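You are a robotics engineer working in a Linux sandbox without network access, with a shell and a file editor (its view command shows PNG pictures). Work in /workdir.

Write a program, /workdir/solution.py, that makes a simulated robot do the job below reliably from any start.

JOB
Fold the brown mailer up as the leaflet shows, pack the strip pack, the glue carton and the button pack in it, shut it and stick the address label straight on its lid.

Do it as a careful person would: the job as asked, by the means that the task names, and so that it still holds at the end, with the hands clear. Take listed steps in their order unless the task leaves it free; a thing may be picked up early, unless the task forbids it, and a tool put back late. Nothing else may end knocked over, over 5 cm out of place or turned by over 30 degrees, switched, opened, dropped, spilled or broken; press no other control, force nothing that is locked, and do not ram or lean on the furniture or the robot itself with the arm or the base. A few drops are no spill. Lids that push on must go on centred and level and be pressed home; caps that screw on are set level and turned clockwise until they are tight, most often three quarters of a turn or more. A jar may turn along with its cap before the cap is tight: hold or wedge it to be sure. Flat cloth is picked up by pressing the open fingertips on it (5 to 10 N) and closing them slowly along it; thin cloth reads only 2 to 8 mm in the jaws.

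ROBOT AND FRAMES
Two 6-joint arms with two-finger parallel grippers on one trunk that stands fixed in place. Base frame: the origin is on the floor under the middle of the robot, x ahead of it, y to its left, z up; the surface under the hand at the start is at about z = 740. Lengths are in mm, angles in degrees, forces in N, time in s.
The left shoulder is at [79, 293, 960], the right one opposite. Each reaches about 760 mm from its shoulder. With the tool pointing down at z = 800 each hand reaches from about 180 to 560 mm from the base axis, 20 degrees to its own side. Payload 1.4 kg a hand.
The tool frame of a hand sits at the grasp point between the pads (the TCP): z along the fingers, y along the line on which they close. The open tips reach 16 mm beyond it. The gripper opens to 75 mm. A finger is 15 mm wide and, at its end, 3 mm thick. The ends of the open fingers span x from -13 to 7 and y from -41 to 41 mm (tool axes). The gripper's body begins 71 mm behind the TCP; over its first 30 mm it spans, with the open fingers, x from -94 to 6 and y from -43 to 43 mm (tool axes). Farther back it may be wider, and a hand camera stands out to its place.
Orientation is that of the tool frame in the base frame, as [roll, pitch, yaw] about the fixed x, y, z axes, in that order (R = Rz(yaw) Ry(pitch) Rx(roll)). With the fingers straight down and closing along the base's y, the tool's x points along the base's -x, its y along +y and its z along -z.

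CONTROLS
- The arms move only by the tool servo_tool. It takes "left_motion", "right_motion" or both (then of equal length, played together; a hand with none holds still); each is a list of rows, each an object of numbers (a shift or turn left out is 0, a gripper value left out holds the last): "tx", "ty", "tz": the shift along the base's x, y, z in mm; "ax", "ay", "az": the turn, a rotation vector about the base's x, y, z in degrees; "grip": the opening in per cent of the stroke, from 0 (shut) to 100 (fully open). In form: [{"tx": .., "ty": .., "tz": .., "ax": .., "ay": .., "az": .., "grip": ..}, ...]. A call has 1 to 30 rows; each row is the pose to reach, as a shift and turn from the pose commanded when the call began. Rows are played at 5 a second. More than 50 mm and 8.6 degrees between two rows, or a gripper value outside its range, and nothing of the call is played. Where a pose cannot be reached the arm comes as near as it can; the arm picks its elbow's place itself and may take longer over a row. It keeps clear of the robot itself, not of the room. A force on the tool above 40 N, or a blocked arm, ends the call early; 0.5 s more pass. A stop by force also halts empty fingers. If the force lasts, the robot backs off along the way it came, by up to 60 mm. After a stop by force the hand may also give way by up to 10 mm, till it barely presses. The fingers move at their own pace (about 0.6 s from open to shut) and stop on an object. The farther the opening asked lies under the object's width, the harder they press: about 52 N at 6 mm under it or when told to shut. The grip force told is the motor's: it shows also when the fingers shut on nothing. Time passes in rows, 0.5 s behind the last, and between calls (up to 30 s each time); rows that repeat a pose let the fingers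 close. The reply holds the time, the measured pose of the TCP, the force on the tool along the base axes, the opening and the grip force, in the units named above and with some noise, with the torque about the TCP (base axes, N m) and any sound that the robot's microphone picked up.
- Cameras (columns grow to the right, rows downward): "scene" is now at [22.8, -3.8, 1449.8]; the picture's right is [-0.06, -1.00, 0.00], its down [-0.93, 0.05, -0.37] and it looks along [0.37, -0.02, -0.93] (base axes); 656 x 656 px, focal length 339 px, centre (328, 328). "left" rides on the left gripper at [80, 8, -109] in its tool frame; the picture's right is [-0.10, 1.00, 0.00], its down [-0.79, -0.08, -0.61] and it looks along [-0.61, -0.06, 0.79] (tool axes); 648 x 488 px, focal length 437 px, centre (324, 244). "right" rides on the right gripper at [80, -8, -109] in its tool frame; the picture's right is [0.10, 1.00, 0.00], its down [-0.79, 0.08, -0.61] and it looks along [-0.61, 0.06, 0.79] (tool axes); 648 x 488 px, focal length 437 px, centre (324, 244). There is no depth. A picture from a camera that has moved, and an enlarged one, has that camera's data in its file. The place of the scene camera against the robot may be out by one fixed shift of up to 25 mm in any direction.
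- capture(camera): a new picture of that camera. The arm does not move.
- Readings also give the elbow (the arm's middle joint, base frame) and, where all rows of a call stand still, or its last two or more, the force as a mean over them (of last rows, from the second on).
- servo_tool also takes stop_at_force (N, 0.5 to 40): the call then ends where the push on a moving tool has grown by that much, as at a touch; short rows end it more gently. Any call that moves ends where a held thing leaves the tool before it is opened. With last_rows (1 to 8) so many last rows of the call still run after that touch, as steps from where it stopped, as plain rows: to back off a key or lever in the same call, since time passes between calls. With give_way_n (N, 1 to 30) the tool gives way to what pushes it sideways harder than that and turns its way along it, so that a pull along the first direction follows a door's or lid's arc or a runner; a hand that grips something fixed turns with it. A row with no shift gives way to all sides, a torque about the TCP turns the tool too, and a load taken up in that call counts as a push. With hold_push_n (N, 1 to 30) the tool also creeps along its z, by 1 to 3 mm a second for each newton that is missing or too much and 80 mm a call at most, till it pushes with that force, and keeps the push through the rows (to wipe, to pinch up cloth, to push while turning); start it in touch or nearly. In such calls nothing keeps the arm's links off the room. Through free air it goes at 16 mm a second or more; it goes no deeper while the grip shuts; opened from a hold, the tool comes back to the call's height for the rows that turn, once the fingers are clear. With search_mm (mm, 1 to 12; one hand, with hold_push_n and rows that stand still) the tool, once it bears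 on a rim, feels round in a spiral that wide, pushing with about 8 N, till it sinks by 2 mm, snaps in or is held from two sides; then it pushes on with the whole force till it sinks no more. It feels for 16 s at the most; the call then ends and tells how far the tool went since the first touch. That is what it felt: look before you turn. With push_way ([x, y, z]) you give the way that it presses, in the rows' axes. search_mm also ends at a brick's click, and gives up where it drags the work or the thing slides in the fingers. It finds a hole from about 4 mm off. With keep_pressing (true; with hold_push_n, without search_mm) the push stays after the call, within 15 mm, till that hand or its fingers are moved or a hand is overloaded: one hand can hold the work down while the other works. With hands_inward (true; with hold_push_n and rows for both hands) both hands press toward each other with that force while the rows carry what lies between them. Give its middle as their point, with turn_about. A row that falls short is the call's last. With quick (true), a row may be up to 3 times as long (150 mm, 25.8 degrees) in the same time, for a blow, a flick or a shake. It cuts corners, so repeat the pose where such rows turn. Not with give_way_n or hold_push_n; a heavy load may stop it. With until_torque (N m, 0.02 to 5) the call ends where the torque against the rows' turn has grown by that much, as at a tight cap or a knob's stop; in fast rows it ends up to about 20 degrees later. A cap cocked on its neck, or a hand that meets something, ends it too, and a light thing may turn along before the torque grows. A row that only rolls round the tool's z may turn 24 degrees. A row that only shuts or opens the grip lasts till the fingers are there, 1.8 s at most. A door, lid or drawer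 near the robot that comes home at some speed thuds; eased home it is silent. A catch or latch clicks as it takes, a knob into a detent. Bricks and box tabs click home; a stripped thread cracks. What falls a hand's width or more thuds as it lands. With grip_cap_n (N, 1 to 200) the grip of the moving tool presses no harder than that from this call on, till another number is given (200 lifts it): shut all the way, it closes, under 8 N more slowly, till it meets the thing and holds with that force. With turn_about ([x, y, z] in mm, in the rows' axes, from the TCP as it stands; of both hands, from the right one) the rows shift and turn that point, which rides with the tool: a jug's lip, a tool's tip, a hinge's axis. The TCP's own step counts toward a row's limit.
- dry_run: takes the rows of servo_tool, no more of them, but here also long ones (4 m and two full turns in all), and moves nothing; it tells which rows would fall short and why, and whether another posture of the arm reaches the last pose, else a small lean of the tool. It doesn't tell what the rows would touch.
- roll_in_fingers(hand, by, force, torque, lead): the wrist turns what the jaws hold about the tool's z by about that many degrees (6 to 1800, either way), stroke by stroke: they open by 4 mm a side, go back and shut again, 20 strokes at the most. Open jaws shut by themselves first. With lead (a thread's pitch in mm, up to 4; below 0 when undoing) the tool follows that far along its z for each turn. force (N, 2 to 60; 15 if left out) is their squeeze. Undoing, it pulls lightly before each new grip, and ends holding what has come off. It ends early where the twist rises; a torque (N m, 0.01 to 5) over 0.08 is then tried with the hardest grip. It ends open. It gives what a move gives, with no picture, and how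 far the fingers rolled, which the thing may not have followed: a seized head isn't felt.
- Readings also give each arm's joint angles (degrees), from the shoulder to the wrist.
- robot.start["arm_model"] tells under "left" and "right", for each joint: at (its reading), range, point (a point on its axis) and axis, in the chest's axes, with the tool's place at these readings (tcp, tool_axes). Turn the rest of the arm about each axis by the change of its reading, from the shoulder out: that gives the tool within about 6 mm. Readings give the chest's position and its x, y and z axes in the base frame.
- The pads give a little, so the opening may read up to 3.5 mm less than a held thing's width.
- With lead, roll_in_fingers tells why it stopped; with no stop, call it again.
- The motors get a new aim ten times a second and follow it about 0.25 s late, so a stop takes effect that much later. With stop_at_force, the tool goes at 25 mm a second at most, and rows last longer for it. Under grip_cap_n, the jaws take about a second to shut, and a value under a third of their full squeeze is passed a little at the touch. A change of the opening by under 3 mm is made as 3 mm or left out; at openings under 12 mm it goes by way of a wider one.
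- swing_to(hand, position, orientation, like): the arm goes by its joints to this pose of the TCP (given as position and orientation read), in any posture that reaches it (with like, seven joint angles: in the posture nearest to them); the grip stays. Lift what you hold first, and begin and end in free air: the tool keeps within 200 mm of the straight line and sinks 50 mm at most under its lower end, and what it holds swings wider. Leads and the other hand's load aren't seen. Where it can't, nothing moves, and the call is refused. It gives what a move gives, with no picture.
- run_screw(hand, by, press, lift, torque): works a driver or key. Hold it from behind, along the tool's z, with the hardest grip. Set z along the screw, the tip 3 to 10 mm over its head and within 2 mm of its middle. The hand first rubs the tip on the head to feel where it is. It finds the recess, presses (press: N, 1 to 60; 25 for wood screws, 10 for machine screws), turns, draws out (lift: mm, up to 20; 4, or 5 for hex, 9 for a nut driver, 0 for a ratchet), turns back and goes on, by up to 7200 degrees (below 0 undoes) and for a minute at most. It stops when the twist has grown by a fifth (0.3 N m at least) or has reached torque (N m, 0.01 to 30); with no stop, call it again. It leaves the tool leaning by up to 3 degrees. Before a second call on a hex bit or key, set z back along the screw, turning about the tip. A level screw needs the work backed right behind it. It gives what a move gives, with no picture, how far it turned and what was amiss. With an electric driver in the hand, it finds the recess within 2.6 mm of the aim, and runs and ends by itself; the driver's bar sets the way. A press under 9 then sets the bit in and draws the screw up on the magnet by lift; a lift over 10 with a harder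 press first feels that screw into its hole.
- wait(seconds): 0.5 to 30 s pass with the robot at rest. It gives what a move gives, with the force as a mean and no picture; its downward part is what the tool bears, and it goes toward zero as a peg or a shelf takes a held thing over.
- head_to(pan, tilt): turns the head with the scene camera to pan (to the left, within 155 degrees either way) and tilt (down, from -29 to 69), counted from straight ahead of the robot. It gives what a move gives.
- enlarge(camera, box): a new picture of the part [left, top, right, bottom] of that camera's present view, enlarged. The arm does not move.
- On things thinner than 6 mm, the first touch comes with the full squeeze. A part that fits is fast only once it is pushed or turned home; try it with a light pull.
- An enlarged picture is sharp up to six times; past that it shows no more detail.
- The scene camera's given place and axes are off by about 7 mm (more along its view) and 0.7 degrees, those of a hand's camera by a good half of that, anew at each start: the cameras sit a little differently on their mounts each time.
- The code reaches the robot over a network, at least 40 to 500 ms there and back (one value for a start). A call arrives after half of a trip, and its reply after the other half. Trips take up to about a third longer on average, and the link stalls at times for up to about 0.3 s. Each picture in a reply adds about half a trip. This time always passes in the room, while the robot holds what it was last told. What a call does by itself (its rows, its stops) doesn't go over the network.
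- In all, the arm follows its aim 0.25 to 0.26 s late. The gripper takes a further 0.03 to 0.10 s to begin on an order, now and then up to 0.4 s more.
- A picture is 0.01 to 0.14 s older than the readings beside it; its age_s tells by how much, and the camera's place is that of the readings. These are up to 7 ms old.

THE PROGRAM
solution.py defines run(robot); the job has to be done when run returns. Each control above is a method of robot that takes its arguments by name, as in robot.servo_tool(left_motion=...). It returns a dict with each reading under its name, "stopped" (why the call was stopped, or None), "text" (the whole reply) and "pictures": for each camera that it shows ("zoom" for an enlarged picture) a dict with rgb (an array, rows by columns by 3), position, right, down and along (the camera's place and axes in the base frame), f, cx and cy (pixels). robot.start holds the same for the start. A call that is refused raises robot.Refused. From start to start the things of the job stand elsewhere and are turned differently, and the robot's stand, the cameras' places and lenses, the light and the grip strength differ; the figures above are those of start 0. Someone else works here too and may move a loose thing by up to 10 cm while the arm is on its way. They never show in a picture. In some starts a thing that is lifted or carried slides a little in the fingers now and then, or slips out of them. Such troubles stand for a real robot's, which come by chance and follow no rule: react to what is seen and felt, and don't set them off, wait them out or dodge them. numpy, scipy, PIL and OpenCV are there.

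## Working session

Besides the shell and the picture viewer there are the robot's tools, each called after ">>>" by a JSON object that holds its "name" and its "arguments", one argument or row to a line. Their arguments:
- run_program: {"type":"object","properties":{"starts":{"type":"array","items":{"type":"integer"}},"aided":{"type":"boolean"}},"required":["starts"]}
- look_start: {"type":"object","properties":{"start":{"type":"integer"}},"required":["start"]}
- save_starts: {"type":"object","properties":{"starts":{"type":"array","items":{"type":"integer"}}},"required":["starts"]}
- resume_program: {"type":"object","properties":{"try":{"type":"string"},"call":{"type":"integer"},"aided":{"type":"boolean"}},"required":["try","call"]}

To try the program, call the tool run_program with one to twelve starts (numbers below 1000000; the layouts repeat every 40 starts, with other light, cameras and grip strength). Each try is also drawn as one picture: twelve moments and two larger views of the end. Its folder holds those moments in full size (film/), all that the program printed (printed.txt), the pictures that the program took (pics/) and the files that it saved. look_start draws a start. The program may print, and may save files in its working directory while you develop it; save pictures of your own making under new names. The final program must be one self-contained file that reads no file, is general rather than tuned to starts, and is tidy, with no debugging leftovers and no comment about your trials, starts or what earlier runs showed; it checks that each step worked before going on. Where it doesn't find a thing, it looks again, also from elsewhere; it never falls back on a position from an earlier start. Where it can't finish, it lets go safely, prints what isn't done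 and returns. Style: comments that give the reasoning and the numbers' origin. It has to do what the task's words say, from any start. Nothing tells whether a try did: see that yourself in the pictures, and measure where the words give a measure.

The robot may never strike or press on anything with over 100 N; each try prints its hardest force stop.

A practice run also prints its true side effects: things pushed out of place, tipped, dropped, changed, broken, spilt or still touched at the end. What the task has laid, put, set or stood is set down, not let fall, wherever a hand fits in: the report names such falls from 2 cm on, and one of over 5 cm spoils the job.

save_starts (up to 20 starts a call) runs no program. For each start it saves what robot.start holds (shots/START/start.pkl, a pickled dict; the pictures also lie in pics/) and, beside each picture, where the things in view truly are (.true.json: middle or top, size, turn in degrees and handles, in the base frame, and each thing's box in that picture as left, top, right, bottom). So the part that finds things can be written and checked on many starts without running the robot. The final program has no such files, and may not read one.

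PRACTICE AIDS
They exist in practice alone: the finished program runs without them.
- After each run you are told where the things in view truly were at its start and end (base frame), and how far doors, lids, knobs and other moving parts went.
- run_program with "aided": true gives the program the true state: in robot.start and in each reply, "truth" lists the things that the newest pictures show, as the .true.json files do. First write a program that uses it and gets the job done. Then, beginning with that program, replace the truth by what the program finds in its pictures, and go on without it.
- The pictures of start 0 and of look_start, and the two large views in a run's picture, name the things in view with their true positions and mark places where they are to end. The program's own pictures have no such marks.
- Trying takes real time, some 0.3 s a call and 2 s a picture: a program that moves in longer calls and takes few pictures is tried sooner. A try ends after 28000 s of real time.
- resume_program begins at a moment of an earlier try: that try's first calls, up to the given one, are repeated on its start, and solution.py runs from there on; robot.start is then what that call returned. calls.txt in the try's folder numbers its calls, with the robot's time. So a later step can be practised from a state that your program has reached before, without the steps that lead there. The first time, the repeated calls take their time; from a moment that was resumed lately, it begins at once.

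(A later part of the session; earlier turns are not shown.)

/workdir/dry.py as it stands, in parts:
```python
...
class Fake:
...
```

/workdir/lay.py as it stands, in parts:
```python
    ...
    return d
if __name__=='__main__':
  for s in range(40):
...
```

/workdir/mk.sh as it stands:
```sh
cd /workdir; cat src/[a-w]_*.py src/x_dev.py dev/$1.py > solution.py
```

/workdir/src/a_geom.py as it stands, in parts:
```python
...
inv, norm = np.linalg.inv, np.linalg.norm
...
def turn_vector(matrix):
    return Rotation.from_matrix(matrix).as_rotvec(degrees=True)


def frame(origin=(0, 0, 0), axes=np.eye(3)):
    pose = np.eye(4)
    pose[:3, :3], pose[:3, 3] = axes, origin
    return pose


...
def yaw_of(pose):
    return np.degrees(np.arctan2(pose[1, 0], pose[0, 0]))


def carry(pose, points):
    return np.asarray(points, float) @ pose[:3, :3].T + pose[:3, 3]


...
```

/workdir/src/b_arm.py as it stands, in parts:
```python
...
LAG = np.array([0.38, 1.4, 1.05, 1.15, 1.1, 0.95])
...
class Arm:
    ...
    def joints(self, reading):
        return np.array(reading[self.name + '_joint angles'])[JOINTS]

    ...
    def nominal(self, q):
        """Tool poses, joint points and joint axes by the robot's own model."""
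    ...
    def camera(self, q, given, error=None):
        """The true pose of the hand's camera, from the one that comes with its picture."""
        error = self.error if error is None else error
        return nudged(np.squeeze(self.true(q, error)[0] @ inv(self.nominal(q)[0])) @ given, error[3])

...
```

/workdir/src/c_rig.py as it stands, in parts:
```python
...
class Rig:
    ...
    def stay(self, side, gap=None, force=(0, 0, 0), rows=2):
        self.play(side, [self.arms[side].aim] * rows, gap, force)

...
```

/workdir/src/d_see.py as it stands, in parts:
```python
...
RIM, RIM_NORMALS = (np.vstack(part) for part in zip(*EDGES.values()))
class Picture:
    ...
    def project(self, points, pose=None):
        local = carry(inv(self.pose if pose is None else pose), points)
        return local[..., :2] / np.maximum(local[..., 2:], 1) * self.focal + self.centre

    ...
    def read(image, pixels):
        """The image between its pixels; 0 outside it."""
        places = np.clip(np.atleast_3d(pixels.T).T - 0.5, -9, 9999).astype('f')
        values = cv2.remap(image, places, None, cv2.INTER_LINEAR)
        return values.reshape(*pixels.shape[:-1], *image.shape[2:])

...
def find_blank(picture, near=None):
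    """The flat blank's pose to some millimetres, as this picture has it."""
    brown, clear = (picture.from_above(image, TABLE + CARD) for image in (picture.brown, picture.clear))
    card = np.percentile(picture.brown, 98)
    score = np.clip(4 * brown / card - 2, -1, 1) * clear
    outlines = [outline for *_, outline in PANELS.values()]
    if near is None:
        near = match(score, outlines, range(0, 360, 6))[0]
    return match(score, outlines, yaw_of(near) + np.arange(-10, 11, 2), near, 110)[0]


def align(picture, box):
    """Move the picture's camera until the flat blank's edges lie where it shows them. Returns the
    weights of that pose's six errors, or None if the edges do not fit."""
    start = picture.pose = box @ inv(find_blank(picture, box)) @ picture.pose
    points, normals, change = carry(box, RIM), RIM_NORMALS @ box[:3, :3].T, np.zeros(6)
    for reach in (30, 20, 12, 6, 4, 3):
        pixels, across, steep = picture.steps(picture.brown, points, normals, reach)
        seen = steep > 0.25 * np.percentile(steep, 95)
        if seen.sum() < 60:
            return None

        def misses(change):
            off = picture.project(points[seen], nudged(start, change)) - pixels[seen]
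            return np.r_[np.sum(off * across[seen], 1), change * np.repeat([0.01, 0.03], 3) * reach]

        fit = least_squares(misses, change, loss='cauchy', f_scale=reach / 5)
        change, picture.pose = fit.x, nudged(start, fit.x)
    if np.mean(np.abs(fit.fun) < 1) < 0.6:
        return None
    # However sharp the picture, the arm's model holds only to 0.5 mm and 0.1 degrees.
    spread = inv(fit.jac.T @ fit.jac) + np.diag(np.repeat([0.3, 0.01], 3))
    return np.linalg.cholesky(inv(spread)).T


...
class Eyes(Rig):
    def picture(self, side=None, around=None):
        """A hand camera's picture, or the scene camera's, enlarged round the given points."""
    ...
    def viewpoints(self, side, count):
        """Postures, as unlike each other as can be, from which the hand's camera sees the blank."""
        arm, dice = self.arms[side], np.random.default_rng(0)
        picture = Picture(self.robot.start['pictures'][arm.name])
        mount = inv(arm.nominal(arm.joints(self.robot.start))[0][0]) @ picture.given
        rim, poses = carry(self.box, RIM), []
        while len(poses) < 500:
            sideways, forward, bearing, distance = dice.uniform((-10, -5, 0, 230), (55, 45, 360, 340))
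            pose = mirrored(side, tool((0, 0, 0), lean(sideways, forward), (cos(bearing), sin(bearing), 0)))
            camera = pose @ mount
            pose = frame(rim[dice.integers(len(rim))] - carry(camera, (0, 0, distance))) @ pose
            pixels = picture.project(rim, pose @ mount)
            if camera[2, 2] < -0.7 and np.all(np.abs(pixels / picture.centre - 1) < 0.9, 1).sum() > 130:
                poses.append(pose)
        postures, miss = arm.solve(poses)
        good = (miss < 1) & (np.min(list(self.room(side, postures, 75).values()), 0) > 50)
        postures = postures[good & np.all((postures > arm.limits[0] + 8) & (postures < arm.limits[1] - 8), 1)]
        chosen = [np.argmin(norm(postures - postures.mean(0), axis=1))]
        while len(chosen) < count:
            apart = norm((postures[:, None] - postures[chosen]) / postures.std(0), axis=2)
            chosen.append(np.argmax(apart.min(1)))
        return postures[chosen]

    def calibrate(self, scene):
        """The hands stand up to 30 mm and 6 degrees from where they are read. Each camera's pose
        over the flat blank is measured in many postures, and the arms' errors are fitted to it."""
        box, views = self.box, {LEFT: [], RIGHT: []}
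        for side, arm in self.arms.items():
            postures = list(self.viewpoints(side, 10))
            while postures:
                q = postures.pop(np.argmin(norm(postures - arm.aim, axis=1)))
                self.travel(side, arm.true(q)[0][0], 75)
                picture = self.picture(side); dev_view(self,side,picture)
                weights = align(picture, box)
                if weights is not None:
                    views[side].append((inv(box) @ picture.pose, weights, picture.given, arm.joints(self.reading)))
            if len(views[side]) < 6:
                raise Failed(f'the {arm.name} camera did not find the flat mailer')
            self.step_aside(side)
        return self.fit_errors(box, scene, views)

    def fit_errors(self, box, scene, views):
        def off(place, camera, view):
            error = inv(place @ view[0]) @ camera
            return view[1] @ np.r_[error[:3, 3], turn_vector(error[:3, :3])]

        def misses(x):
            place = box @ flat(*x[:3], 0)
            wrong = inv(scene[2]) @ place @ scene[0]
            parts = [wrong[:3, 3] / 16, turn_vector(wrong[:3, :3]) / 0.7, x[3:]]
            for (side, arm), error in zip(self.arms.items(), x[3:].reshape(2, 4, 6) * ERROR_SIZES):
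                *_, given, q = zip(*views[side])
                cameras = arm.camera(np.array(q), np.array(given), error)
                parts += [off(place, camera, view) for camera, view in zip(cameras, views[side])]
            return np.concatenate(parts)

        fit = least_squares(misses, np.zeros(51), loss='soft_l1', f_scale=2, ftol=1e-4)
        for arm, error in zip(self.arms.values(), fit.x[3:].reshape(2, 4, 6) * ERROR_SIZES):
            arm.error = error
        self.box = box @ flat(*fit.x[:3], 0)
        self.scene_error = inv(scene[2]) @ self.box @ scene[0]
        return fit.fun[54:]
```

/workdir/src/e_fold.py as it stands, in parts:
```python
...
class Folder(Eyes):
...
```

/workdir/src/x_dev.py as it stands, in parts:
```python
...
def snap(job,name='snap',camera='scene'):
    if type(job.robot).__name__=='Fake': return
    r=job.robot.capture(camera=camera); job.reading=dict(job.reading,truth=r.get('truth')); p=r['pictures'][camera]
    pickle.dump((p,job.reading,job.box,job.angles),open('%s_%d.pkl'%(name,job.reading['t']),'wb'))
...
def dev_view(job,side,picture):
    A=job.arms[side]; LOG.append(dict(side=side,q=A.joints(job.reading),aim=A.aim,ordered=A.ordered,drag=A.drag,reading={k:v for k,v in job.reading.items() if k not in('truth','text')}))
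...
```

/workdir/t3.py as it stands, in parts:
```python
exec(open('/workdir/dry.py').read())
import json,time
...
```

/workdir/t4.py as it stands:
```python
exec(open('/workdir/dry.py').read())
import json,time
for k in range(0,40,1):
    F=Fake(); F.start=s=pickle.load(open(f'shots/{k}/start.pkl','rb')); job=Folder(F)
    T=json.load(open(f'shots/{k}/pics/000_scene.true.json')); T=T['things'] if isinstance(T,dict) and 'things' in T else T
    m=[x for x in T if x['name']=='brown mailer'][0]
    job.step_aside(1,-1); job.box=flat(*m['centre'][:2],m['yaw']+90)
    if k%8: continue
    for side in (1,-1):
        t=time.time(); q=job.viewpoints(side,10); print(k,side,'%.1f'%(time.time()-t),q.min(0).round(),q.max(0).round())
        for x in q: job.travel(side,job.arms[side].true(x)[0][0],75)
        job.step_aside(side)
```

```bash
cd /workdir; cat > cal.py <<'E'
exec(open('/workdir/dry.py').read()); import glob
np.set_printoptions(precision=1,suppress=True,linewidth=200)
def load(run):
    LOG,SH,start=pickle.load(open(glob.glob('runs/%s*/log.pkl'%run)[0],'rb')); F=Fake(); F.start=start; job=Folder(F); return LOG,SH,job,F
def replay(job,F,shot,reading,side):
    F.capture=F.enlarge=lambda **k:{'pictures':dict.fromkeys(('left','right','scene','zoom'),shot)}; job.reading=reading; return job.picture(side)
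if __name__=='__main__':
    LOG,SH,job,F=load(sys.argv[1]); V=[l for l in LOG if isinstance(l,dict)]; box,scene,views=[l for l in LOG if isinstance(l,tuple)][0]
    hand=[s for s in SH if s['rgb'].shape==(488,648,3) and not any(np.array_equal(s['rgb'],p['rgb']) for p in F.start['pictures'].values())]
    views={1:[],-1:[]}; ims=[]
    for v,sh in zip(V,hand):
        p=replay(job,F,sh,v['reading'],v['side']); p0=p.pose; w=align(p,box); d=inv(p0)@p.pose
        print(v['side'],v['q'].round(),'lag',(v['ordered']-v['q'])*v['drag'].round(),d[:3,3].round(),turn_vector(d[:3,:3]),None if w is None else np.sqrt(np.diag(inv(w.T@w))).max().round(1))
        if w is not None: views[v['side']].append((inv(box)@p.pose,w,p.given,v['q']))
        im=(p.rgb*(.5+.5*p.clear[...,None])).astype('u1')[...,::-1].copy()
        for q in p.project(carry(box,RIM)): cv2.circle(im,np.clip(q,-9,999).astype(int).tolist(),2,(0,255,0) if w is not None else (0,0,255),-1)
        ims.append(cv2.resize(im,None,fx=.45,fy=.45,interpolation=cv2.INTER_AREA))
    cv2.imwrite('v/m.png',np.vstack([np.hstack(ims[i:i+5]) for i in range(0,20,5)]))
    r=job.fit_errors(box,scene,views); print(norm(r.reshape(-1,6),axis=1)); print(job.arms[1].error,job.arms[-1].error,job.box[:2,3],yaw_of(job.box))
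E
python3 cal.py 067
```

```text
1 [-26.  22. 113.  68.  59. -18.] lag [0.4 1.2 0.4 1.3 1.9 1.9] [-10.  -5.  10.] [-1.3 -0.   2. ] 0.9
1 [  8.  20. 115.  40.  70.  28.] lag [0.8 1.6 1.3 2.2 1.3 2.5] [-16.  -5.   4.] [-1.1 -0.7  0.5] 1.2
1 [-6. 54. 61. 72. 49. 26.] lag [0.3 2.1 2.1 2.2 1.4 1.2] [-10. -12.   9.] [-0.9 -1.1  1.5] 1.0
1 [ 43.  53.  55.  49.  66. 105.] lag [0.1 1.2 0.9 2.1 1.2 2. ] [  2. -14.   1.] [ 0.5 -1.6  0.3] 2.9
1 [ 46.  25. 122.  -8.  77. 105.] lag [0.6 2.1 0.9 2.1 1.2 1. ] [ -4. -10.  -2.] [ 0.7 -0.9  0. ] 1.5
1 [ 25. -25. 155.  19.  92. 102.] lag [-0.2  0.9  1.2  1.8  1.3  0.2] [ -4.  -9. -11.] [ 0.8 -1.6 -0.9] 1.1
1 [-17.  11. 160. -16.  40.  93.] lag [0.6 1.2 0.6 1.8 1.7 1.2] [  4. -12.   0.] [ 0.4 -1.4  0.8] 1.1
1 [ -6. -16. 147.  34.  85. -98.] lag [0.5 1.1 0.7 2.8 0.9 0.7] [ 0. 16.  8.] [0.4 1.8 1.4] 1.5
1 [ 22.  27.  89.  49. 105. -92.] lag [0.5 1.7 1.8 1.9 1.7 1.2] [ 1. 19.  7.] [0.3 2.2 1. ] 1.5
1 [  48.   69.   33.   59.   87. -109.] lag [0.  3.9 5.3 2.3 0.8 1.1] [16.  2. 15.] [-1.2 -0.5 -0.2] 3.9
-1 [ -2.   2. 128.  40.  94. -80.] lag [0.4 1.5 0.8 1.9 1.6 1.6] [  5. -52. -36.] [-0.4  1.1 -1.6] None
-1 [  10.   37.  109.   -6.   86. -109.] lag [0.3 1.2 0.4 2.5 1.  1. ] [ 10. -52. -30.] [-6.2  2.9 -7.3] None
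-1 [  9.  54.  56.  56.  87. -82.] lag [0.4 2.2 2.2 1.9 1.2 0.8] [ -2. -10. -10.] [1.9 5.  1.1] 2.5
-1 [ 51.  67.  30.  72.  91. -60.] lag [-0.3  1.9  1.3  1.4  1.7  1.3] [  4. -12. -18.] [5.4 4.6 0.3] 3.8
-1 [30. 27. 99. 55. 92. 37.] lag [0.3 1.4 0.4 0.9 1.  1.9] [-17.  10.   1.] [ 3.8 -2.  -4.4] 1.8
-1 [-24.   9. 130.  58.  56.  40.] lag [ 0.2  1.2  0.8 -0.8  2.1  1.3] [ 6. 12. -0.] [ 2.6 -2.7 -1.8] 2.9
-1 [  2.   2. 149.  -5.  54.  83.] lag [ 0.2  1.1  0.3  1.7 -0.6  0.9] [-106.   76.   19.] [ 5.   7.4 -4.9] 2.5
-1 [ 40.  36. 110.  -0.  55.  86.] lag [0.4 1.1 1.3 1.4 1.2 0.6] [-9. 21.  8.] [-1.2 -4.2 -2.4] 1.9
-1 [ 24.  62.  40.  78.  88. 104.] lag [0.3 2.2 2.6 2.9 1.2 1. ] [-6. 11. 16.] [-2.1 -2.  -3.9] 3.6
-1 [-4. 78. 29. 73. 40. 74.] lag [0.3 1.4 0.8 8.2 2.4 2. ] [-8. 13.  0.] [ 0.1 -3.  -0.6] 2.8
[  1.1   1.5   4.2   3.9   3.4   3.5   1.8   3.    2.9   2.9   9.3   5.1   8.3  10.2 140.1  12.6   2.5  17. ]
[[ 0.5 -0.8  0.1 -1.5 -0.   0.7]
 [ 0.   0.1 -0.   0.8  0.6  0.3]
 [-7.1 -2.4 -2.8  0.  -0.8 -0.1]
 [-1.9  3.5  1.7  0.4  0.1  0.3]] [[  1.   -6.9  -0.    8.2   1.8  -1.4]
 [ -0.    0.3   0.3  -2.8  -2.    0. ]
 [ 20.3  -1.  -44.8  -1.   -1.3   0.1]
 [ -0.3  15.9 -11.3   1.6   0.7   0.5]] [361.7  -5.1] 6.2013315636710775
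```

View /workdir/v/m.png

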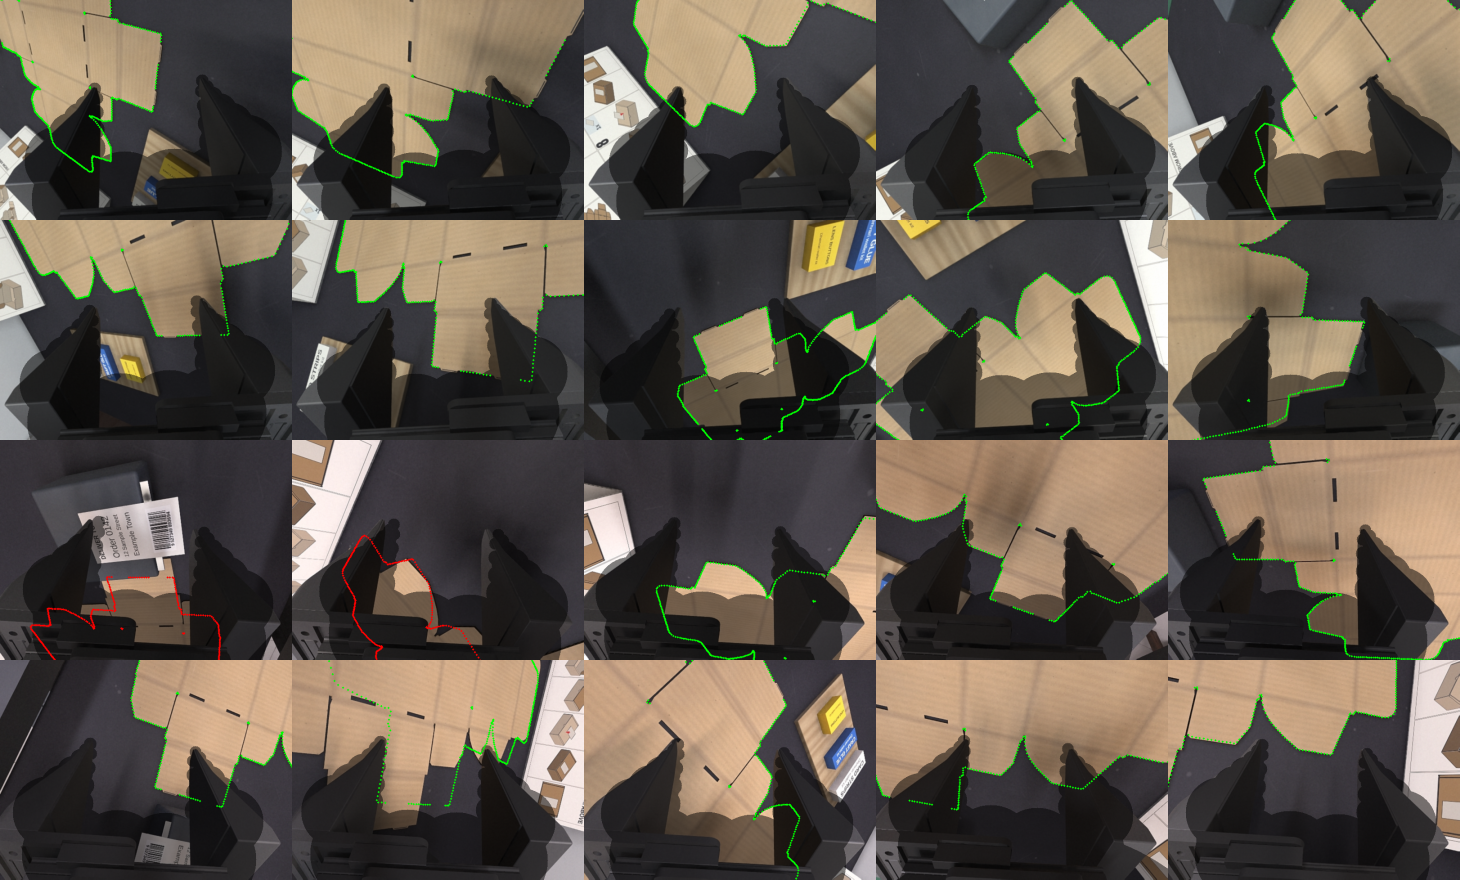

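```bash
cd /workdir; python3 - <<'E'
p='/workdir/src/d_see.py'; s=open(p).read()
s=s.replace("""            pose = frame(rim[dice.integers(len(rim))] - carry(camera, (0, 0, distance))) @ pose
            pixels = picture.project(rim, pose @ mount)
            if camera[2, 2] < -0.7 and np.all(np.abs(pixels / picture.centre - 1) < 0.9, 1).sum() > 130:
""","""            # The fingers fill the lower half of the picture.
            pose = frame(rim[dice.integers(len(rim))] - carry(camera, (0, -distance / 4, distance))) @ pose
            inside = np.abs(picture.project(rim, pose @ mount) / picture.centre - (1, 0.5)) < (0.85, 0.4)
            if camera[2, 2] < -0.75 and inside.all(1).sum() > 120:
""")
s=s.replace("(-10, -5, 0, 230), (55, 45, 360, 340)","(-10, -5, 0, 260), (55, 45, 360, 360)").replace("len(poses) < 500","len(poses) < 600")
s=s.replace("near, 110)[0]","near, 80)[0]")
s=s.replace("""    if np.mean(np.abs(fit.fun) < 1) < 0.6:
        return None""","""    if np.sum(np.abs(fit.fun) < 1) < 0.7 * picture.read(picture.clear, picture.project(points)).sum():
        return None""")
s=s.replace("""                picture = self.picture(side); dev_view(self,side,picture)
""","""                r0=self.arms[side].joints(self.reading); self.stay(side,rows=1); r1=self.arms[side].joints(self.reading)
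                picture = self.picture(side); self.stay(side,rows=3); dev_view(self,side,picture); LOG[-1]['early']=(r0,r1)
""")
s=s.replace("""        fit = least_squares(misses, np.zeros(51), loss='soft_l1', f_scale=2, ftol=1e-4)
""","""        fit = least_squares(misses, np.zeros(51), loss='soft_l1', f_scale=2, ftol=1e-3)
        fit = least_squares(misses, fit.x, loss='cauchy', f_scale=3, ftol=1e-4)
""")
open(p,'w').write(s)
s=open('cal.py').read().replace("'lag',(v['ordered']-v['q'])*v['drag'].round(),","'lag',(v['ordered']-v['q'])*v['drag'].round(),[abs(r-v['q']).max().round(1) for r in v.get('early',[])],"); open('cal.py','w').write(s)
E
sh mk.sh f1; python3 t4.py; python3 cal.py 067 | tail -8
```

```text
0 1 7.0 [ -5. -10.  27. -23.  46. -97.] [ 73.  72. 158.  78. 124. 100.]
0 -1 3.9 [ -54.  -20.   50.  -16.   39. -108.] [ 43.  62. 156.  72. 108. 104.]
8 1 4.8 [ -34.  -27.   52.  -19.   34. -104.] [ 51.  50. 160.  74. 116.  97.]
8 -1 6.0 [ -40.  -32.   56.   -7.   37. -109.] [ 71.  63. 156.  79. 120. 110.]
16 1 8.1 [ -34.  -28.   36.  -23.   40. -108.] [ 62.  66. 154.  79. 116. 109.]
16 -1 4.9 [ -15.  -16.   30.  -34.   39. -109.] [ 59.  71. 160.  80. 128. 106.]
24 1 5.2 [ -30.  -36.   34.   -5.   34. -105.] [ 61.  59. 143.  79. 110. 105.]
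24 -1 3.9 [   4.  -16.   36.  -32.   45. -105.] [ 63.  73. 153.  64. 128. 108.]
32 1 4.8 [ -19.  -35.   47.  -24.   48. -104.] [ 78.  51. 163.  80. 117. 106.]
32 -1 3.8 [ -23.  -30.   14.   -6.   43. -109.] [ 74.  74. 161.  78. 131. 104.]
[ 1.1  1.5  4.2  3.9  3.4  3.5  1.8  3.   3.   2.8  1.4  1.9  4.9  2.8  5.   5.   8.6 22.5]
[[ 0.4 -0.8  0.  -1.5 -0.   0.7]
 [ 0.   0.1 -0.   0.8  0.6  0.2]
 [-5.9 -1.2 -2.8  0.  -0.7 -0. ]
 [-1.9  3.5  1.7  0.4  0.1  0.3]] [[  0.6   1.4   0.5   5.2   1.6  -1.4]
 [  0.   -0.   -0.1   0.1   0.   -0.1]
 [ 16.6  -2.7 -10.    0.2  -1.8   0.1]
 [  4.    1.3  -1.6   0.1   0.4  -0.1]] [363.4  -3.4] 6.296743561222937
```

>>> {"name": "run_program", "arguments": {
  "starts": [36,14,1],
  "aided": true
}}

```text
start 36: the program ran to its end; ended at 192 s after 93 calls; force stops 0; side effects: none; picture: runs/068_start36/film.png
truly, at the start (base frame, mm): brown mailer middle [365.0, -1.0, 741.0], turned -83.0 degrees; strip pack middle [617.0, 342.0, 757.0], turned -90.0 degrees; brown mailer inside top [369.0, 0.0, 743.0], turned -83.0 degrees; glue carton middle [542.0, 343.0, 757.0], turned -90.0 degrees; button pack middle [467.0, 343.0, 757.0], turned -90.0 degrees; address label middle [374.0, -343.0, 815.0], turned -82.0 degrees; brown mailer right front ear middle [280.0, -147.0, 741.0], turned to -0.0 degrees (shut 90.0, open 0.0); brown mailer right outer wall middle [382.0, -145.0, 741.0], turned to 0.0 degrees (shut 90.0, open 0.0); brown mailer front wall middle [263.0, -13.0, 741.0], turned to 0.0 degrees (shut 90.0, open 0.0); brown mailer right wall top middle [387.0, -184.0, 741.0], turned to 0.0 degrees (shut 90.0, open 0.0); brown mailer right inner wall middle [391.0, -223.0, 741.0], turned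 to 0.0 degrees (shut 90.0, open 0.0); brown mailer right back ear middle [482.0, -123.0, 741.0], turned to 0.0 degrees (shut 90.0, open 0.0); brown mailer back wall middle [467.0, 11.0, 741.0], turned to -0.0 degrees (shut 90.0, open 0.0); brown mailer left front ear middle [248.0, 121.0, 741.0], turned to -0.0 degrees (shut 90.0, open 0.0); label feeder middle [406.0, -338.0, 777.0], turned -82.0 degrees; brown mailer left outer wall middle [348.0, 143.0, 741.0], turned to 0.0 degrees (shut 90.0, open 0.0)
truly, at the end (base frame, mm): brown mailer middle [365.0, -1.0, 741.0], turned -83.0 degrees; strip pack middle [617.0, 342.0, 757.0], turned -90.0 degrees; brown mailer inside top [369.0, 0.0, 743.0], turned -83.0 degrees; glue carton middle [542.0, 343.0, 757.0], turned -90.0 degrees; button pack middle [467.0, 343.0, 757.0], turned -90.0 degrees; address label middle [374.0, -343.0, 815.0], turned -82.0 degrees; label feeder middle [406.0, -338.0, 777.0], turned -82.0 degrees; brown mailer right inner wall middle [391.0, -223.0, 741.0], turned to 0.0 degrees (shut 90.0, open 0.0); brown mailer left inner wall middle [338.0, 222.0, 741.0], turned to 0.0 degrees (shut 90.0, open 0.0); order picking board middle [542.0, 343.0, 744.0], turned -90.0 degrees
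truly, parts that move: brown mailer right front ear turns from 90 (shut) to 0 (open) degrees: -0 at the start, -0 to -0 on the way, -0 at the end; brown mailer right outer wall turns from 90 (shut) to 0 (open) degrees: 0 at the start, 0 to 0 on the way, 0 at the end; brown mailer front wall turns from 90 (shut) to 0 (open) degrees: 0 at the start, 0 to 0 on the way, 0 at the end; brown mailer right wall top turns from 90 (shut) to 0 (open) degrees: 0 at the start, 0 to 0 on the way, 0 at the end; brown mailer right inner wall turns from 90 (shut) to 0 (open) degrees: 0 at the start, 0 to 0 on the way, 0 at the end; brown mailer right back ear turns from 90 (shut) to 0 (open) degrees: 0 at the start, 0 to 0 on the way, 0 at the end; brown mailer back wall turns from 90 (shut) to 0 (open) degrees: -0 at the start, -0 to -0 on the way, -0 at the end; brown mailer left front ear turns from 90 (shut) to 0 (open) degrees: -0 at the start, -0 to -0 on the way, -0 at the end
[360. -16.] 6.000000000000003
[10, 10]
rms 1.2771065263390653 [364.9  -6.3] 6.359900267135658 183.9

start 14: the program ran to its end; ended at 173 s after 93 calls; force stops 0; side effects: none; picture: runs/068_start14/film.png
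truly, at the start (base frame, mm): brown mailer middle [325.0, 203.0, 741.0], turned -109.0 degrees; strip pack middle [580.0, 605.0, 757.0], turned -29.0 degrees; brown mailer inside top [329.0, 202.0, 743.0], turned -109.0 degrees; glue carton middle [544.0, 539.0, 757.0], turned -29.0 degrees; button pack middle [508.0, 473.0, 757.0], turned -29.0 degrees; brown mailer right outer wall middle [277.0, 66.0, 741.0], turned to 0.0 degrees (shut 90.0, open 0.0); brown mailer right wall top middle [264.0, 29.0, 741.0], turned to 0.0 degrees (shut 90.0, open 0.0); brown mailer right inner wall middle [251.0, -9.0, 741.0], turned to 0.0 degrees (shut 90.0, open 0.0); brown mailer right front ear middle [185.0, 109.0, 741.0], turned to -0.0 degrees (shut 90.0, open 0.0); brown mailer right back ear middle [377.0, 42.0, 741.0], turned to 0.0 degrees (shut 90.0, open 0.0); brown mailer front wall middle [228.0, 237.0, 741.0], turned to 0.0 degrees (shut 90.0, open 0.0); brown mailer back wall middle [423.0, 169.0, 741.0], turned to -0.0 degrees (shut 90.0, open 0.0); brown mailer right lid wing middle [478.0, 17.0, 741.0], turned to 0.0 degrees (shut 90.0, open 0.0); brown mailer lid middle [518.0, 135.0, 741.0], turned to 0.0 degrees (shut 90.0, open 0.0); brown mailer left front ear middle [274.0, 364.0, 741.0], turned to -0.0 degrees (shut 90.0, open 0.0); brown mailer left outer wall middle [373.0, 340.0, 741.0], turned to 0.0 degrees (shut 90.0, open 0.0)
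truly, at the end (base frame, mm): brown mailer middle [325.0, 203.0, 741.0], turned -109.0 degrees; strip pack middle [580.0, 605.0, 757.0], turned -29.0 degrees; brown mailer inside top [329.0, 202.0, 743.0], turned -109.0 degrees; glue carton middle [544.0, 539.0, 757.0], turned -29.0 degrees; button pack middle [508.0, 473.0, 757.0], turned -29.0 degrees; address label middle [408.0, -237.0, 815.0], turned -98.0 degrees; brown mailer left front ear middle [274.0, 364.0, 741.0], turned to -0.0 degrees (shut 90.0, open 0.0); brown mailer left inner wall middle [400.0, 414.0, 741.0], turned to 0.0 degrees (shut 90.0, open 0.0); brown mailer left wall top middle [387.0, 377.0, 741.0], turned to 0.0 degrees (shut 90.0, open 0.0); brown mailer left outer wall middle [373.0, 340.0, 741.0], turned to 0.0 degrees (shut 90.0, open 0.0); order picking board middle [544.0, 539.0, 744.0], turned -29.0 degrees; brown mailer front wall middle [228.0, 237.0, 741.0], turned to 0.0 degrees (shut 90.0, open 0.0); brown mailer left back ear middle [466.0, 297.0, 741.0], turned to 0.0 degrees (shut 90.0, open 0.0); label feeder middle [441.0, -242.0, 777.0], turned -98.0 degrees
truly, parts that move: brown mailer right outer wall turns from 90 (shut) to 0 (open) degrees: 0 at the start, 0 to 0 on the way, 0 at the end; brown mailer right wall top turns from 90 (shut) to 0 (open) degrees: 0 at the start, 0 to 0 on the way, 0 at the end; brown mailer right inner wall turns from 90 (shut) to 0 (open) degrees: 0 at the start, 0 to 0 on the way, 0 at the end; brown mailer right front ear turns from 90 (shut) to 0 (open) degrees: -0 at the start, -0 to -0 on the way, -0 at the end; brown mailer right back ear turns from 90 (shut) to 0 (open) degrees: 0 at the start, 0 to 0 on the way, 0 at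 the end; brown mailer front wall turns from 90 (shut) to 0 (open) degrees: 0 at the start, 0 to 0 on the way, 0 at the end; brown mailer back wall turns from 90 (shut) to 0 (open) degrees: -0 at the start, -0 to -0 on the way, -0 at the end; brown mailer right lid wing turns from 90 (shut) to 0 (open) degrees: 0 at the start, 0 to 0 on the way, 0 at the end
[296. 200.] -18.00000000000002
[10, 10]
rms 1.0598089324383115 [330.4 205.9] -18.91286698330248 164.0

start 1: the program ran to its end; ended at 185 s after 92 calls; force stops 0; side effects: none; picture: runs/068_start1/film.png
truly, at the start (base frame, mm): brown mailer middle [455.0, -73.0, 741.0], turned -171.0 degrees; strip pack middle [546.0, 252.0, 757.0], turned 127.0 degrees; brown mailer inside top [455.0, -77.0, 743.0], turned -171.0 degrees; glue carton middle [606.0, 297.0, 757.0], turned 127.0 degrees; button pack middle [666.0, 342.0, 757.0], turned 127.0 degrees; address label middle [410.0, -497.0, 815.0], turned -107.0 degrees; label feeder middle [441.0, -507.0, 777.0], turned -107.0 degrees; brown mailer right lid wing middle [364.0, -296.0, 741.0], turned to 0.0 degrees (shut 90.0, open 0.0); brown mailer tuck flap middle [502.0, -372.0, 741.0], turned to 0.0 degrees (shut 90.0, open 0.0); brown mailer right back ear middle [337.0, -195.0, 741.0], turned to 0.0 degrees (shut 90.0, open 0.0); brown mailer lid middle [487.0, -275.0, 741.0], turned to 0.0 degrees (shut 90.0, open 0.0); brown mailer back wall middle [471.0, -175.0, 741.0], turned to -0.0 degrees (shut 90.0, open 0.0); order picking board middle [606.0, 297.0, 744.0], turned 127.0 degrees; brown mailer right inner wall middle [233.0, -109.0, 741.0], turned to 0.0 degrees (shut 90.0, open 0.0); brown mailer right wall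 top middle [272.0, -102.0, 741.0], turned to 0.0 degrees (shut 90.0, open 0.0); brown mailer right outer wall middle [312.0, -96.0, 741.0], turned to 0.0 degrees (shut 90.0, open 0.0)
truly, at the end (base frame, mm): brown mailer middle [455.0, -73.0, 741.0], turned -171.0 degrees; strip pack middle [546.0, 252.0, 757.0], turned 127.0 degrees; brown mailer inside top [455.0, -77.0, 743.0], turned -171.0 degrees; glue carton middle [606.0, 297.0, 757.0], turned 127.0 degrees; button pack middle [666.0, 342.0, 757.0], turned 127.0 degrees; address label middle [410.0, -497.0, 815.0], turned -107.0 degrees; label feeder middle [441.0, -507.0, 777.0], turned -107.0 degrees; brown mailer right lid wing middle [364.0, -296.0, 741.0], turned to 0.0 degrees (shut 90.0, open 0.0); brown mailer tuck flap middle [502.0, -372.0, 741.0], turned to 0.0 degrees (shut 90.0, open 0.0); brown mailer lid middle [487.0, -275.0, 741.0], turned to 0.0 degrees (shut 90.0, open 0.0); brown mailer right back ear middle [337.0, -195.0, 741.0], turned to 0.0 degrees (shut 90.0, open 0.0)
truly, parts that move: brown mailer right lid wing turns from 90 (shut) to 0 (open) degrees: 0 at the start, 0 to 0 on the way, 0 at the end; brown mailer tuck flap turns from 90 (shut) to 0 (open) degrees: 0 at the start, 0 to 0 on the way, 0 at the end; brown mailer right back ear turns from 90 (shut) to 0 (open) degrees: 0 at the start, 0 to 0 on the way, 0 at the end; brown mailer lid turns from 90 (shut) to 0 (open) degrees: 0 at the start, 0 to 0 on the way, 0 at the end; brown mailer back wall turns from 90 (shut) to 0 (open) degrees: -0 at the start, -0 to -0 on the way, -0 at the end; brown mailer right inner wall turns from 90 (shut) to 0 (open) degrees: 0 at the start, 0 to 0 on the way, 0 at the end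; brown mailer right wall top turns from 90 (shut) to 0 (open) degrees: 0 at the start, 0 to 0 on the way, 0 at the end; brown mailer right outer wall turns from 90 (shut) to 0 (open) degrees: 0 at the start, 0 to 0 on the way, 0 at the end
[456. -72.] -80.0
[10, 10]
rms 1.1989480254462654 [449.7 -72.9] -80.99411981616791 177.1
```

```bash
cd /workdir; python3 cal.py 068_start36
```

```text
1 [ 18.  49.  44.  70.  91. -80.] lag [-0.2  0.6 -0.2  0.9  0.8  0.9] [np.float64(0.9), np.float64(0.0)] [-6. 24. 13.] [0.2 1.5 1.7] 0.9
1 [  16.   12.  104.   42.   90. -108.] lag [0.4 1.  0.4 0.9 0.6 1.2] [np.float64(0.7), np.float64(0.1)] [ 5. 23. 11.] [1.2 1.4 1.5] 1.4
1 [ 34.  15. 139. -10. 115. -96.] lag [0.3 1.1 0.7 1.3 1.2 0.9] [np.float64(1.2), np.float64(0.0)] [ 2. 20.  5.] [0.5 2.2 1.2] 0.9
1 [ 39. -24. 128.  67.  98. -46.] lag [0.1 0.7 1.1 0.9 0.7 0.5] [np.float64(0.9), np.float64(0.1)] [-10.  18.  12.] [-0.7  1.8  1.2] 1.2
1 [-36. -12. 138.  53.  50.  29.] lag [-0.   0.7  0.8  1.4  0.7  1.4] [np.float64(0.5), np.float64(0.1)] [ -1. -11.  -3.] [-0.7 -1.3  1. ] 1.6
1 [  1.  16. 106.  47.  59.  52.] lag [0.5 1.1 0.8 1.6 0.9 1.3] [np.float64(0.6), np.float64(0.1)] [ -4. -14.   0.] [-0.8 -1.6  0.4] 1.3
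1 [-49.  35. 109.  73.  40.  79.] lag [0.2 1.2 0.7 0.6 1.2 1.4] [np.float64(0.4), np.float64(0.1)] [12. -4. 12.] [-0.2 -1.7  1.7] 1.2
1 [-13.  55.  58.  78.  47.  37.] lag [-0.1  2.4  3.   1.8  0.7  1.4] [np.float64(0.6), np.float64(0.1)] [ -2. -16.   6.] [-0.9 -1.4  1.2] 1.2
1 [-11.  14. 145.  -7.  38.  83.] lag [0.4 1.3 0.9 1.7 1.  1.2] [np.float64(1.3), np.float64(0.1)] [  2. -13.  -4.] [ 0.  -1.1  0.4] 1.8
1 [ -0. -37. 165.  14.  69.  96.] lag [0.7 0.7 0.9 1.4 0.9 1.1] [np.float64(0.6), np.float64(0.1)] [ 3. -9. -9.] [ 0.3 -1.9 -0.4] 1.6
-1 [  12.   54.   35.   77.   86. -102.] lag [ 0.  -0.2 -1.8  2.7  1.   1. ] [np.float64(0.5), np.float64(0.0)] [ 17. -12.  -6.] [0.5 4.2 1.8] 2.1
-1 [  29.   28.   87.   46.  111. -104.] lag [0.1 2.2 1.  1.  1.  1. ] [np.float64(0.8), np.float64(0.0)] [ 9. -9.  1.] [1.  6.1 0.3] 1.8
-1 [ 13. -28. 139.  46.  99. -95.] lag [1.  1.2 1.  0.8 1.1 0.3] [np.float64(0.2), np.float64(0.0)] [ 2. -8. -3.] [1.4 5.9 0.7] 3.2
-1 [ 42.  11. 141.  -1. 124. -64.] lag [0.3 0.7 0.4 0.4 1.3 0.9] [np.float64(1.8), np.float64(0.1)] [ -3. -12.  -8.] [ 4.1  5.5 -1.9] 1.2
-1 [  4.  11. 102.  60.  82.  44.] lag [0.6 0.8 0.9 0.8 1.4 0.5] [np.float64(0.8), np.float64(0.1)] [-7.  4. -1.] [ 2.  -3.  -4.1] 2.2
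-1 [-38.  16. 126.  68.  48.  63.] lag [0.5 1.  0.5 1.4 1.2 0.3] [np.float64(0.5), np.float64(0.0)] [ 4.  0. -4.] [ 0.6 -2.4 -1.8] 1.9
-1 [-23.  45.  77.  79.  41. 108.] lag [-0.   1.6  1.4  1.5  1.1  0.5] [np.float64(0.8), np.float64(0.1)] [10.  4.  1.] [-1.6 -2.6 -0.6] 1.3
-1 [21. 41. 59. 77. 89. 68.] lag [0.2 2.2 0.6 0.6 1.  0.8] [np.float64(0.6), np.float64(0.2)] [-13.   6.   9.] [ 0.6 -3.3 -4.5] 3.0
-1 [  1. -30. 136.  61.  71. 102.] lag [0.5 0.9 1.  1.  1.4 0.6] [np.float64(0.6), np.float64(0.1)] [-2.  2. 13.] [-2.5 -2.5 -3.1] 3.7
-1 [ -4. -12. 150.  11.  63.  85.] lag [-0.1  0.3  0.7  0.7  0.9  0.4] [np.float64(1.5), np.float64(0.0)] [-5.  5. 11.] [-1.  -3.4 -2.7] 1.5
[3.4 2.2 3.5 2.7 3.1 2.5 2.5 2.5 2.4 2.5 5.3 3.6 4.4 3.1 3.  3.5 2.7 3.1 2.6 1.6]
[[ 0.4  0.5 -0.1 -2.1  0.   0.7]
 [-0.   0.   0.   0.4  0.9 -0.1]
 [-6.1 -3.9 -0.  -0.  -1.2 -0. ]
 [-2.1  2.7  3.2  0.3  0.1  0.2]] [[-0.1  0.9 -0.5  4.6  1.7 -2. ]
 [ 0.   0.   0.1  0.4  0.4  0.2]
 [15.6  1.6 -4.5 -0.3 -1.5 -0. ]
 [ 3.5  0.6  0.3  0.4  0.  -0.3]] [364.9  -6.3] 6.3593409856400935
```

```bash
cd /workdir; cat > t5.py <<'E'
__name__='x'; exec(open('/workdir/cal.py').read())
np.set_printoptions(precision=2,suppress=True,linewidth=200)
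for run in ('068_start36','068_start14','068_start1'):
    LOG,SH,job,F=load(run); V=[l for l in LOG if isinstance(l,dict)]
    for s in (1,-1):
        A=job.arms[s]; W=[v for v in V if v['side']==s]
        q=np.array([v['q'] for v in W]); aim=np.array([v['aim'] for v in W]); o=np.array([v['ordered'] for v in W]); dr=np.array([v['drag'] for v in W])
        P=A.nominal(q)[0]; G=A.nominal(aim)[0]; d=carry(np.eye(4),(P@[0,0,16,1]-G@[0,0,16,1])[:,:3])
        rd=np.array([v['reading'][A.name+'_position'] for v in W])-P[:,:3,3]
        print(run,s,'tip err mean',d.mean(0),'sd',d.std(0),'fk',abs(rd).max().round(1))
        # fit: cmd offset (6) + lag(6)
        def f(x):
            out=[]
            for k in range(len(W)):
                c=A.nominal(q[k]+x[6:]*dr[k])[0][0]; b=A.nominal(o[k])[0][0]
                out+=[c[:3,3]-b[:3,3]-x[:3],3*(turn_vector(b[:3,:3].T@c[:3,:3])-x[3:6])]
            return np.concatenate(out)
        r=least_squares(f,np.r_[np.zeros(6),LAG]); print('   off',r.x[:6],'lag',r.x[6:],'res',r.fun.reshape(-1,6).std(0))
E
python3 t5.py
```

```text
068_start36 1 tip err mean [-1.45 -1.   -0.73] sd [2.4  2.33 1.72] fk 0.7
   off [-0.99 -0.51 -0.13 -0.07 -0.06 -0.04] lag [0.22 1.12 0.81 1.08 0.87 0.82] res [2.06 2.1  1.51 1.37 0.7  0.72]
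068_start36 -1 tip err mean [ 1.07  1.61 -2.14] sd [4.63 2.41 2.91] fk 0.5
   off [ 1.61  1.68 -1.4   0.37  0.05  0.02] lag [0.21 1.35 0.7  1.35 1.19 0.71] res [3.87 1.73 2.62 2.35 0.68 0.88]
068_start14 1 tip err mean [-1.03 -0.85 -0.49] sd [1.53 1.62 2.44] fk 0.5
   off [-0.57 -0.39  0.53  0.17 -0.13 -0.  ] lag [0.39 1.06 0.76 1.21 1.24 0.62] res [1.7  1.09 1.86 1.07 0.55 0.81]
068_start14 -1 tip err mean [-0.65 -0.96 -0.67] sd [1.77 1.57 2.41] fk 0.6
   off [-0.75 -0.24  0.05  0.12  0.03 -0.12] lag [0.16 1.01 0.6  0.99 0.96 0.78] res [1.15 0.84 1.34 0.89 0.69 0.65]
068_start1 1 tip err mean [-1.03 -0.85 -0.49] sd [1.53 1.62 2.44] fk 0.5
   off [-0.57 -0.39  0.53  0.17 -0.13 -0.  ] lag [0.39 1.06 0.76 1.21 1.24 0.62] res [1.7  1.09 1.86 1.07 0.55 0.81]
068_start1 -1 tip err mean [-0.65 -0.96 -0.67] sd [1.77 1.57 2.41] fk 0.6
   off [-0.75 -0.24  0.05  0.12  0.03 -0.12] lag [0.16 1.01 0.6  0.99 0.96 0.78] res [1.15 0.84 1.34 0.89 0.69 0.65]
```

```bash
cd /workdir; sed -i "s#glob.glob('runs/%s\*/log.pkl'%run)\[0\]#sorted(glob.glob('runs/%s*/log.pkl'%run),key=len)[0]#" cal.py; for r in runs/068*; do ls -l --time-style=full-iso $r/pics | awk '{print $7}' | sort | sed -n '2p;$p' | tr '\n' ' '; ls -l --time-style=full-iso $r/log.pkl | awk '{print $7}'; done; nproc; free -g | head -2; df -h /workdir | tail -1; du -sh runs; python3 t5.py | tail -4
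python3 - <<'E'
__name__='x'; exec(open('/workdir/cal.py').read())
ims=[]
for run in ('068_start36','068_start14','068_start1'):
    LOG,SH,job,F=load(run)
    for sh in SH[-2:]: print(sh['rgb'].shape,end=''); ims.append(cv2.resize(sh['rgb'][...,::-1],(420,420)))
    if len(ims)%2: ims.append(ims[-1]*0)
cv2.imwrite('v/m.png',np.vstack([np.hstack(ims[0::2]),np.hstack(ims[1::2])]))
E
```

```text
00:00:00.000000000 00:00:00.000000000 14:13:08.585204984
00:00:00.000000000 00:00:00.000000000 14:13:05.613204984
00:00:00.000000000 00:00:00.000000000 14:13:10.737204984
2
               total        used        free      shared  buff/cache   available
Mem:               3           0           3           0           0           3
/dev/vda        252G  2.4G   79G   3% /
734M	runs
068_start1 1 tip err mean [-1.78 -0.05 -0.92] sd [0.98 0.91 1.77] fk 0.6
   off [-2.   -0.02 -0.89 -0.    0.01  0.03] lag [0.37 1.31 1.07 1.24 1.03 0.6 ] res [0.94 0.94 1.62 0.89 0.36 0.74]
068_start1 -1 tip err mean [-1.19 -0.19 -0.54] sd [0.8  1.26 1.84] fk 0.5
   off [-0.6   0.03 -0.11  0.14 -0.05  0.14] lag [0.25 1.15 0.79 1.23 1.09 0.87] res [0.64 0.6  1.35 0.66 0.74 0.51]
(656, 656, 3)(656, 656, 3)(656, 656, 3)(656, 656, 3)(656, 656, 3)(656, 656, 3)
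```

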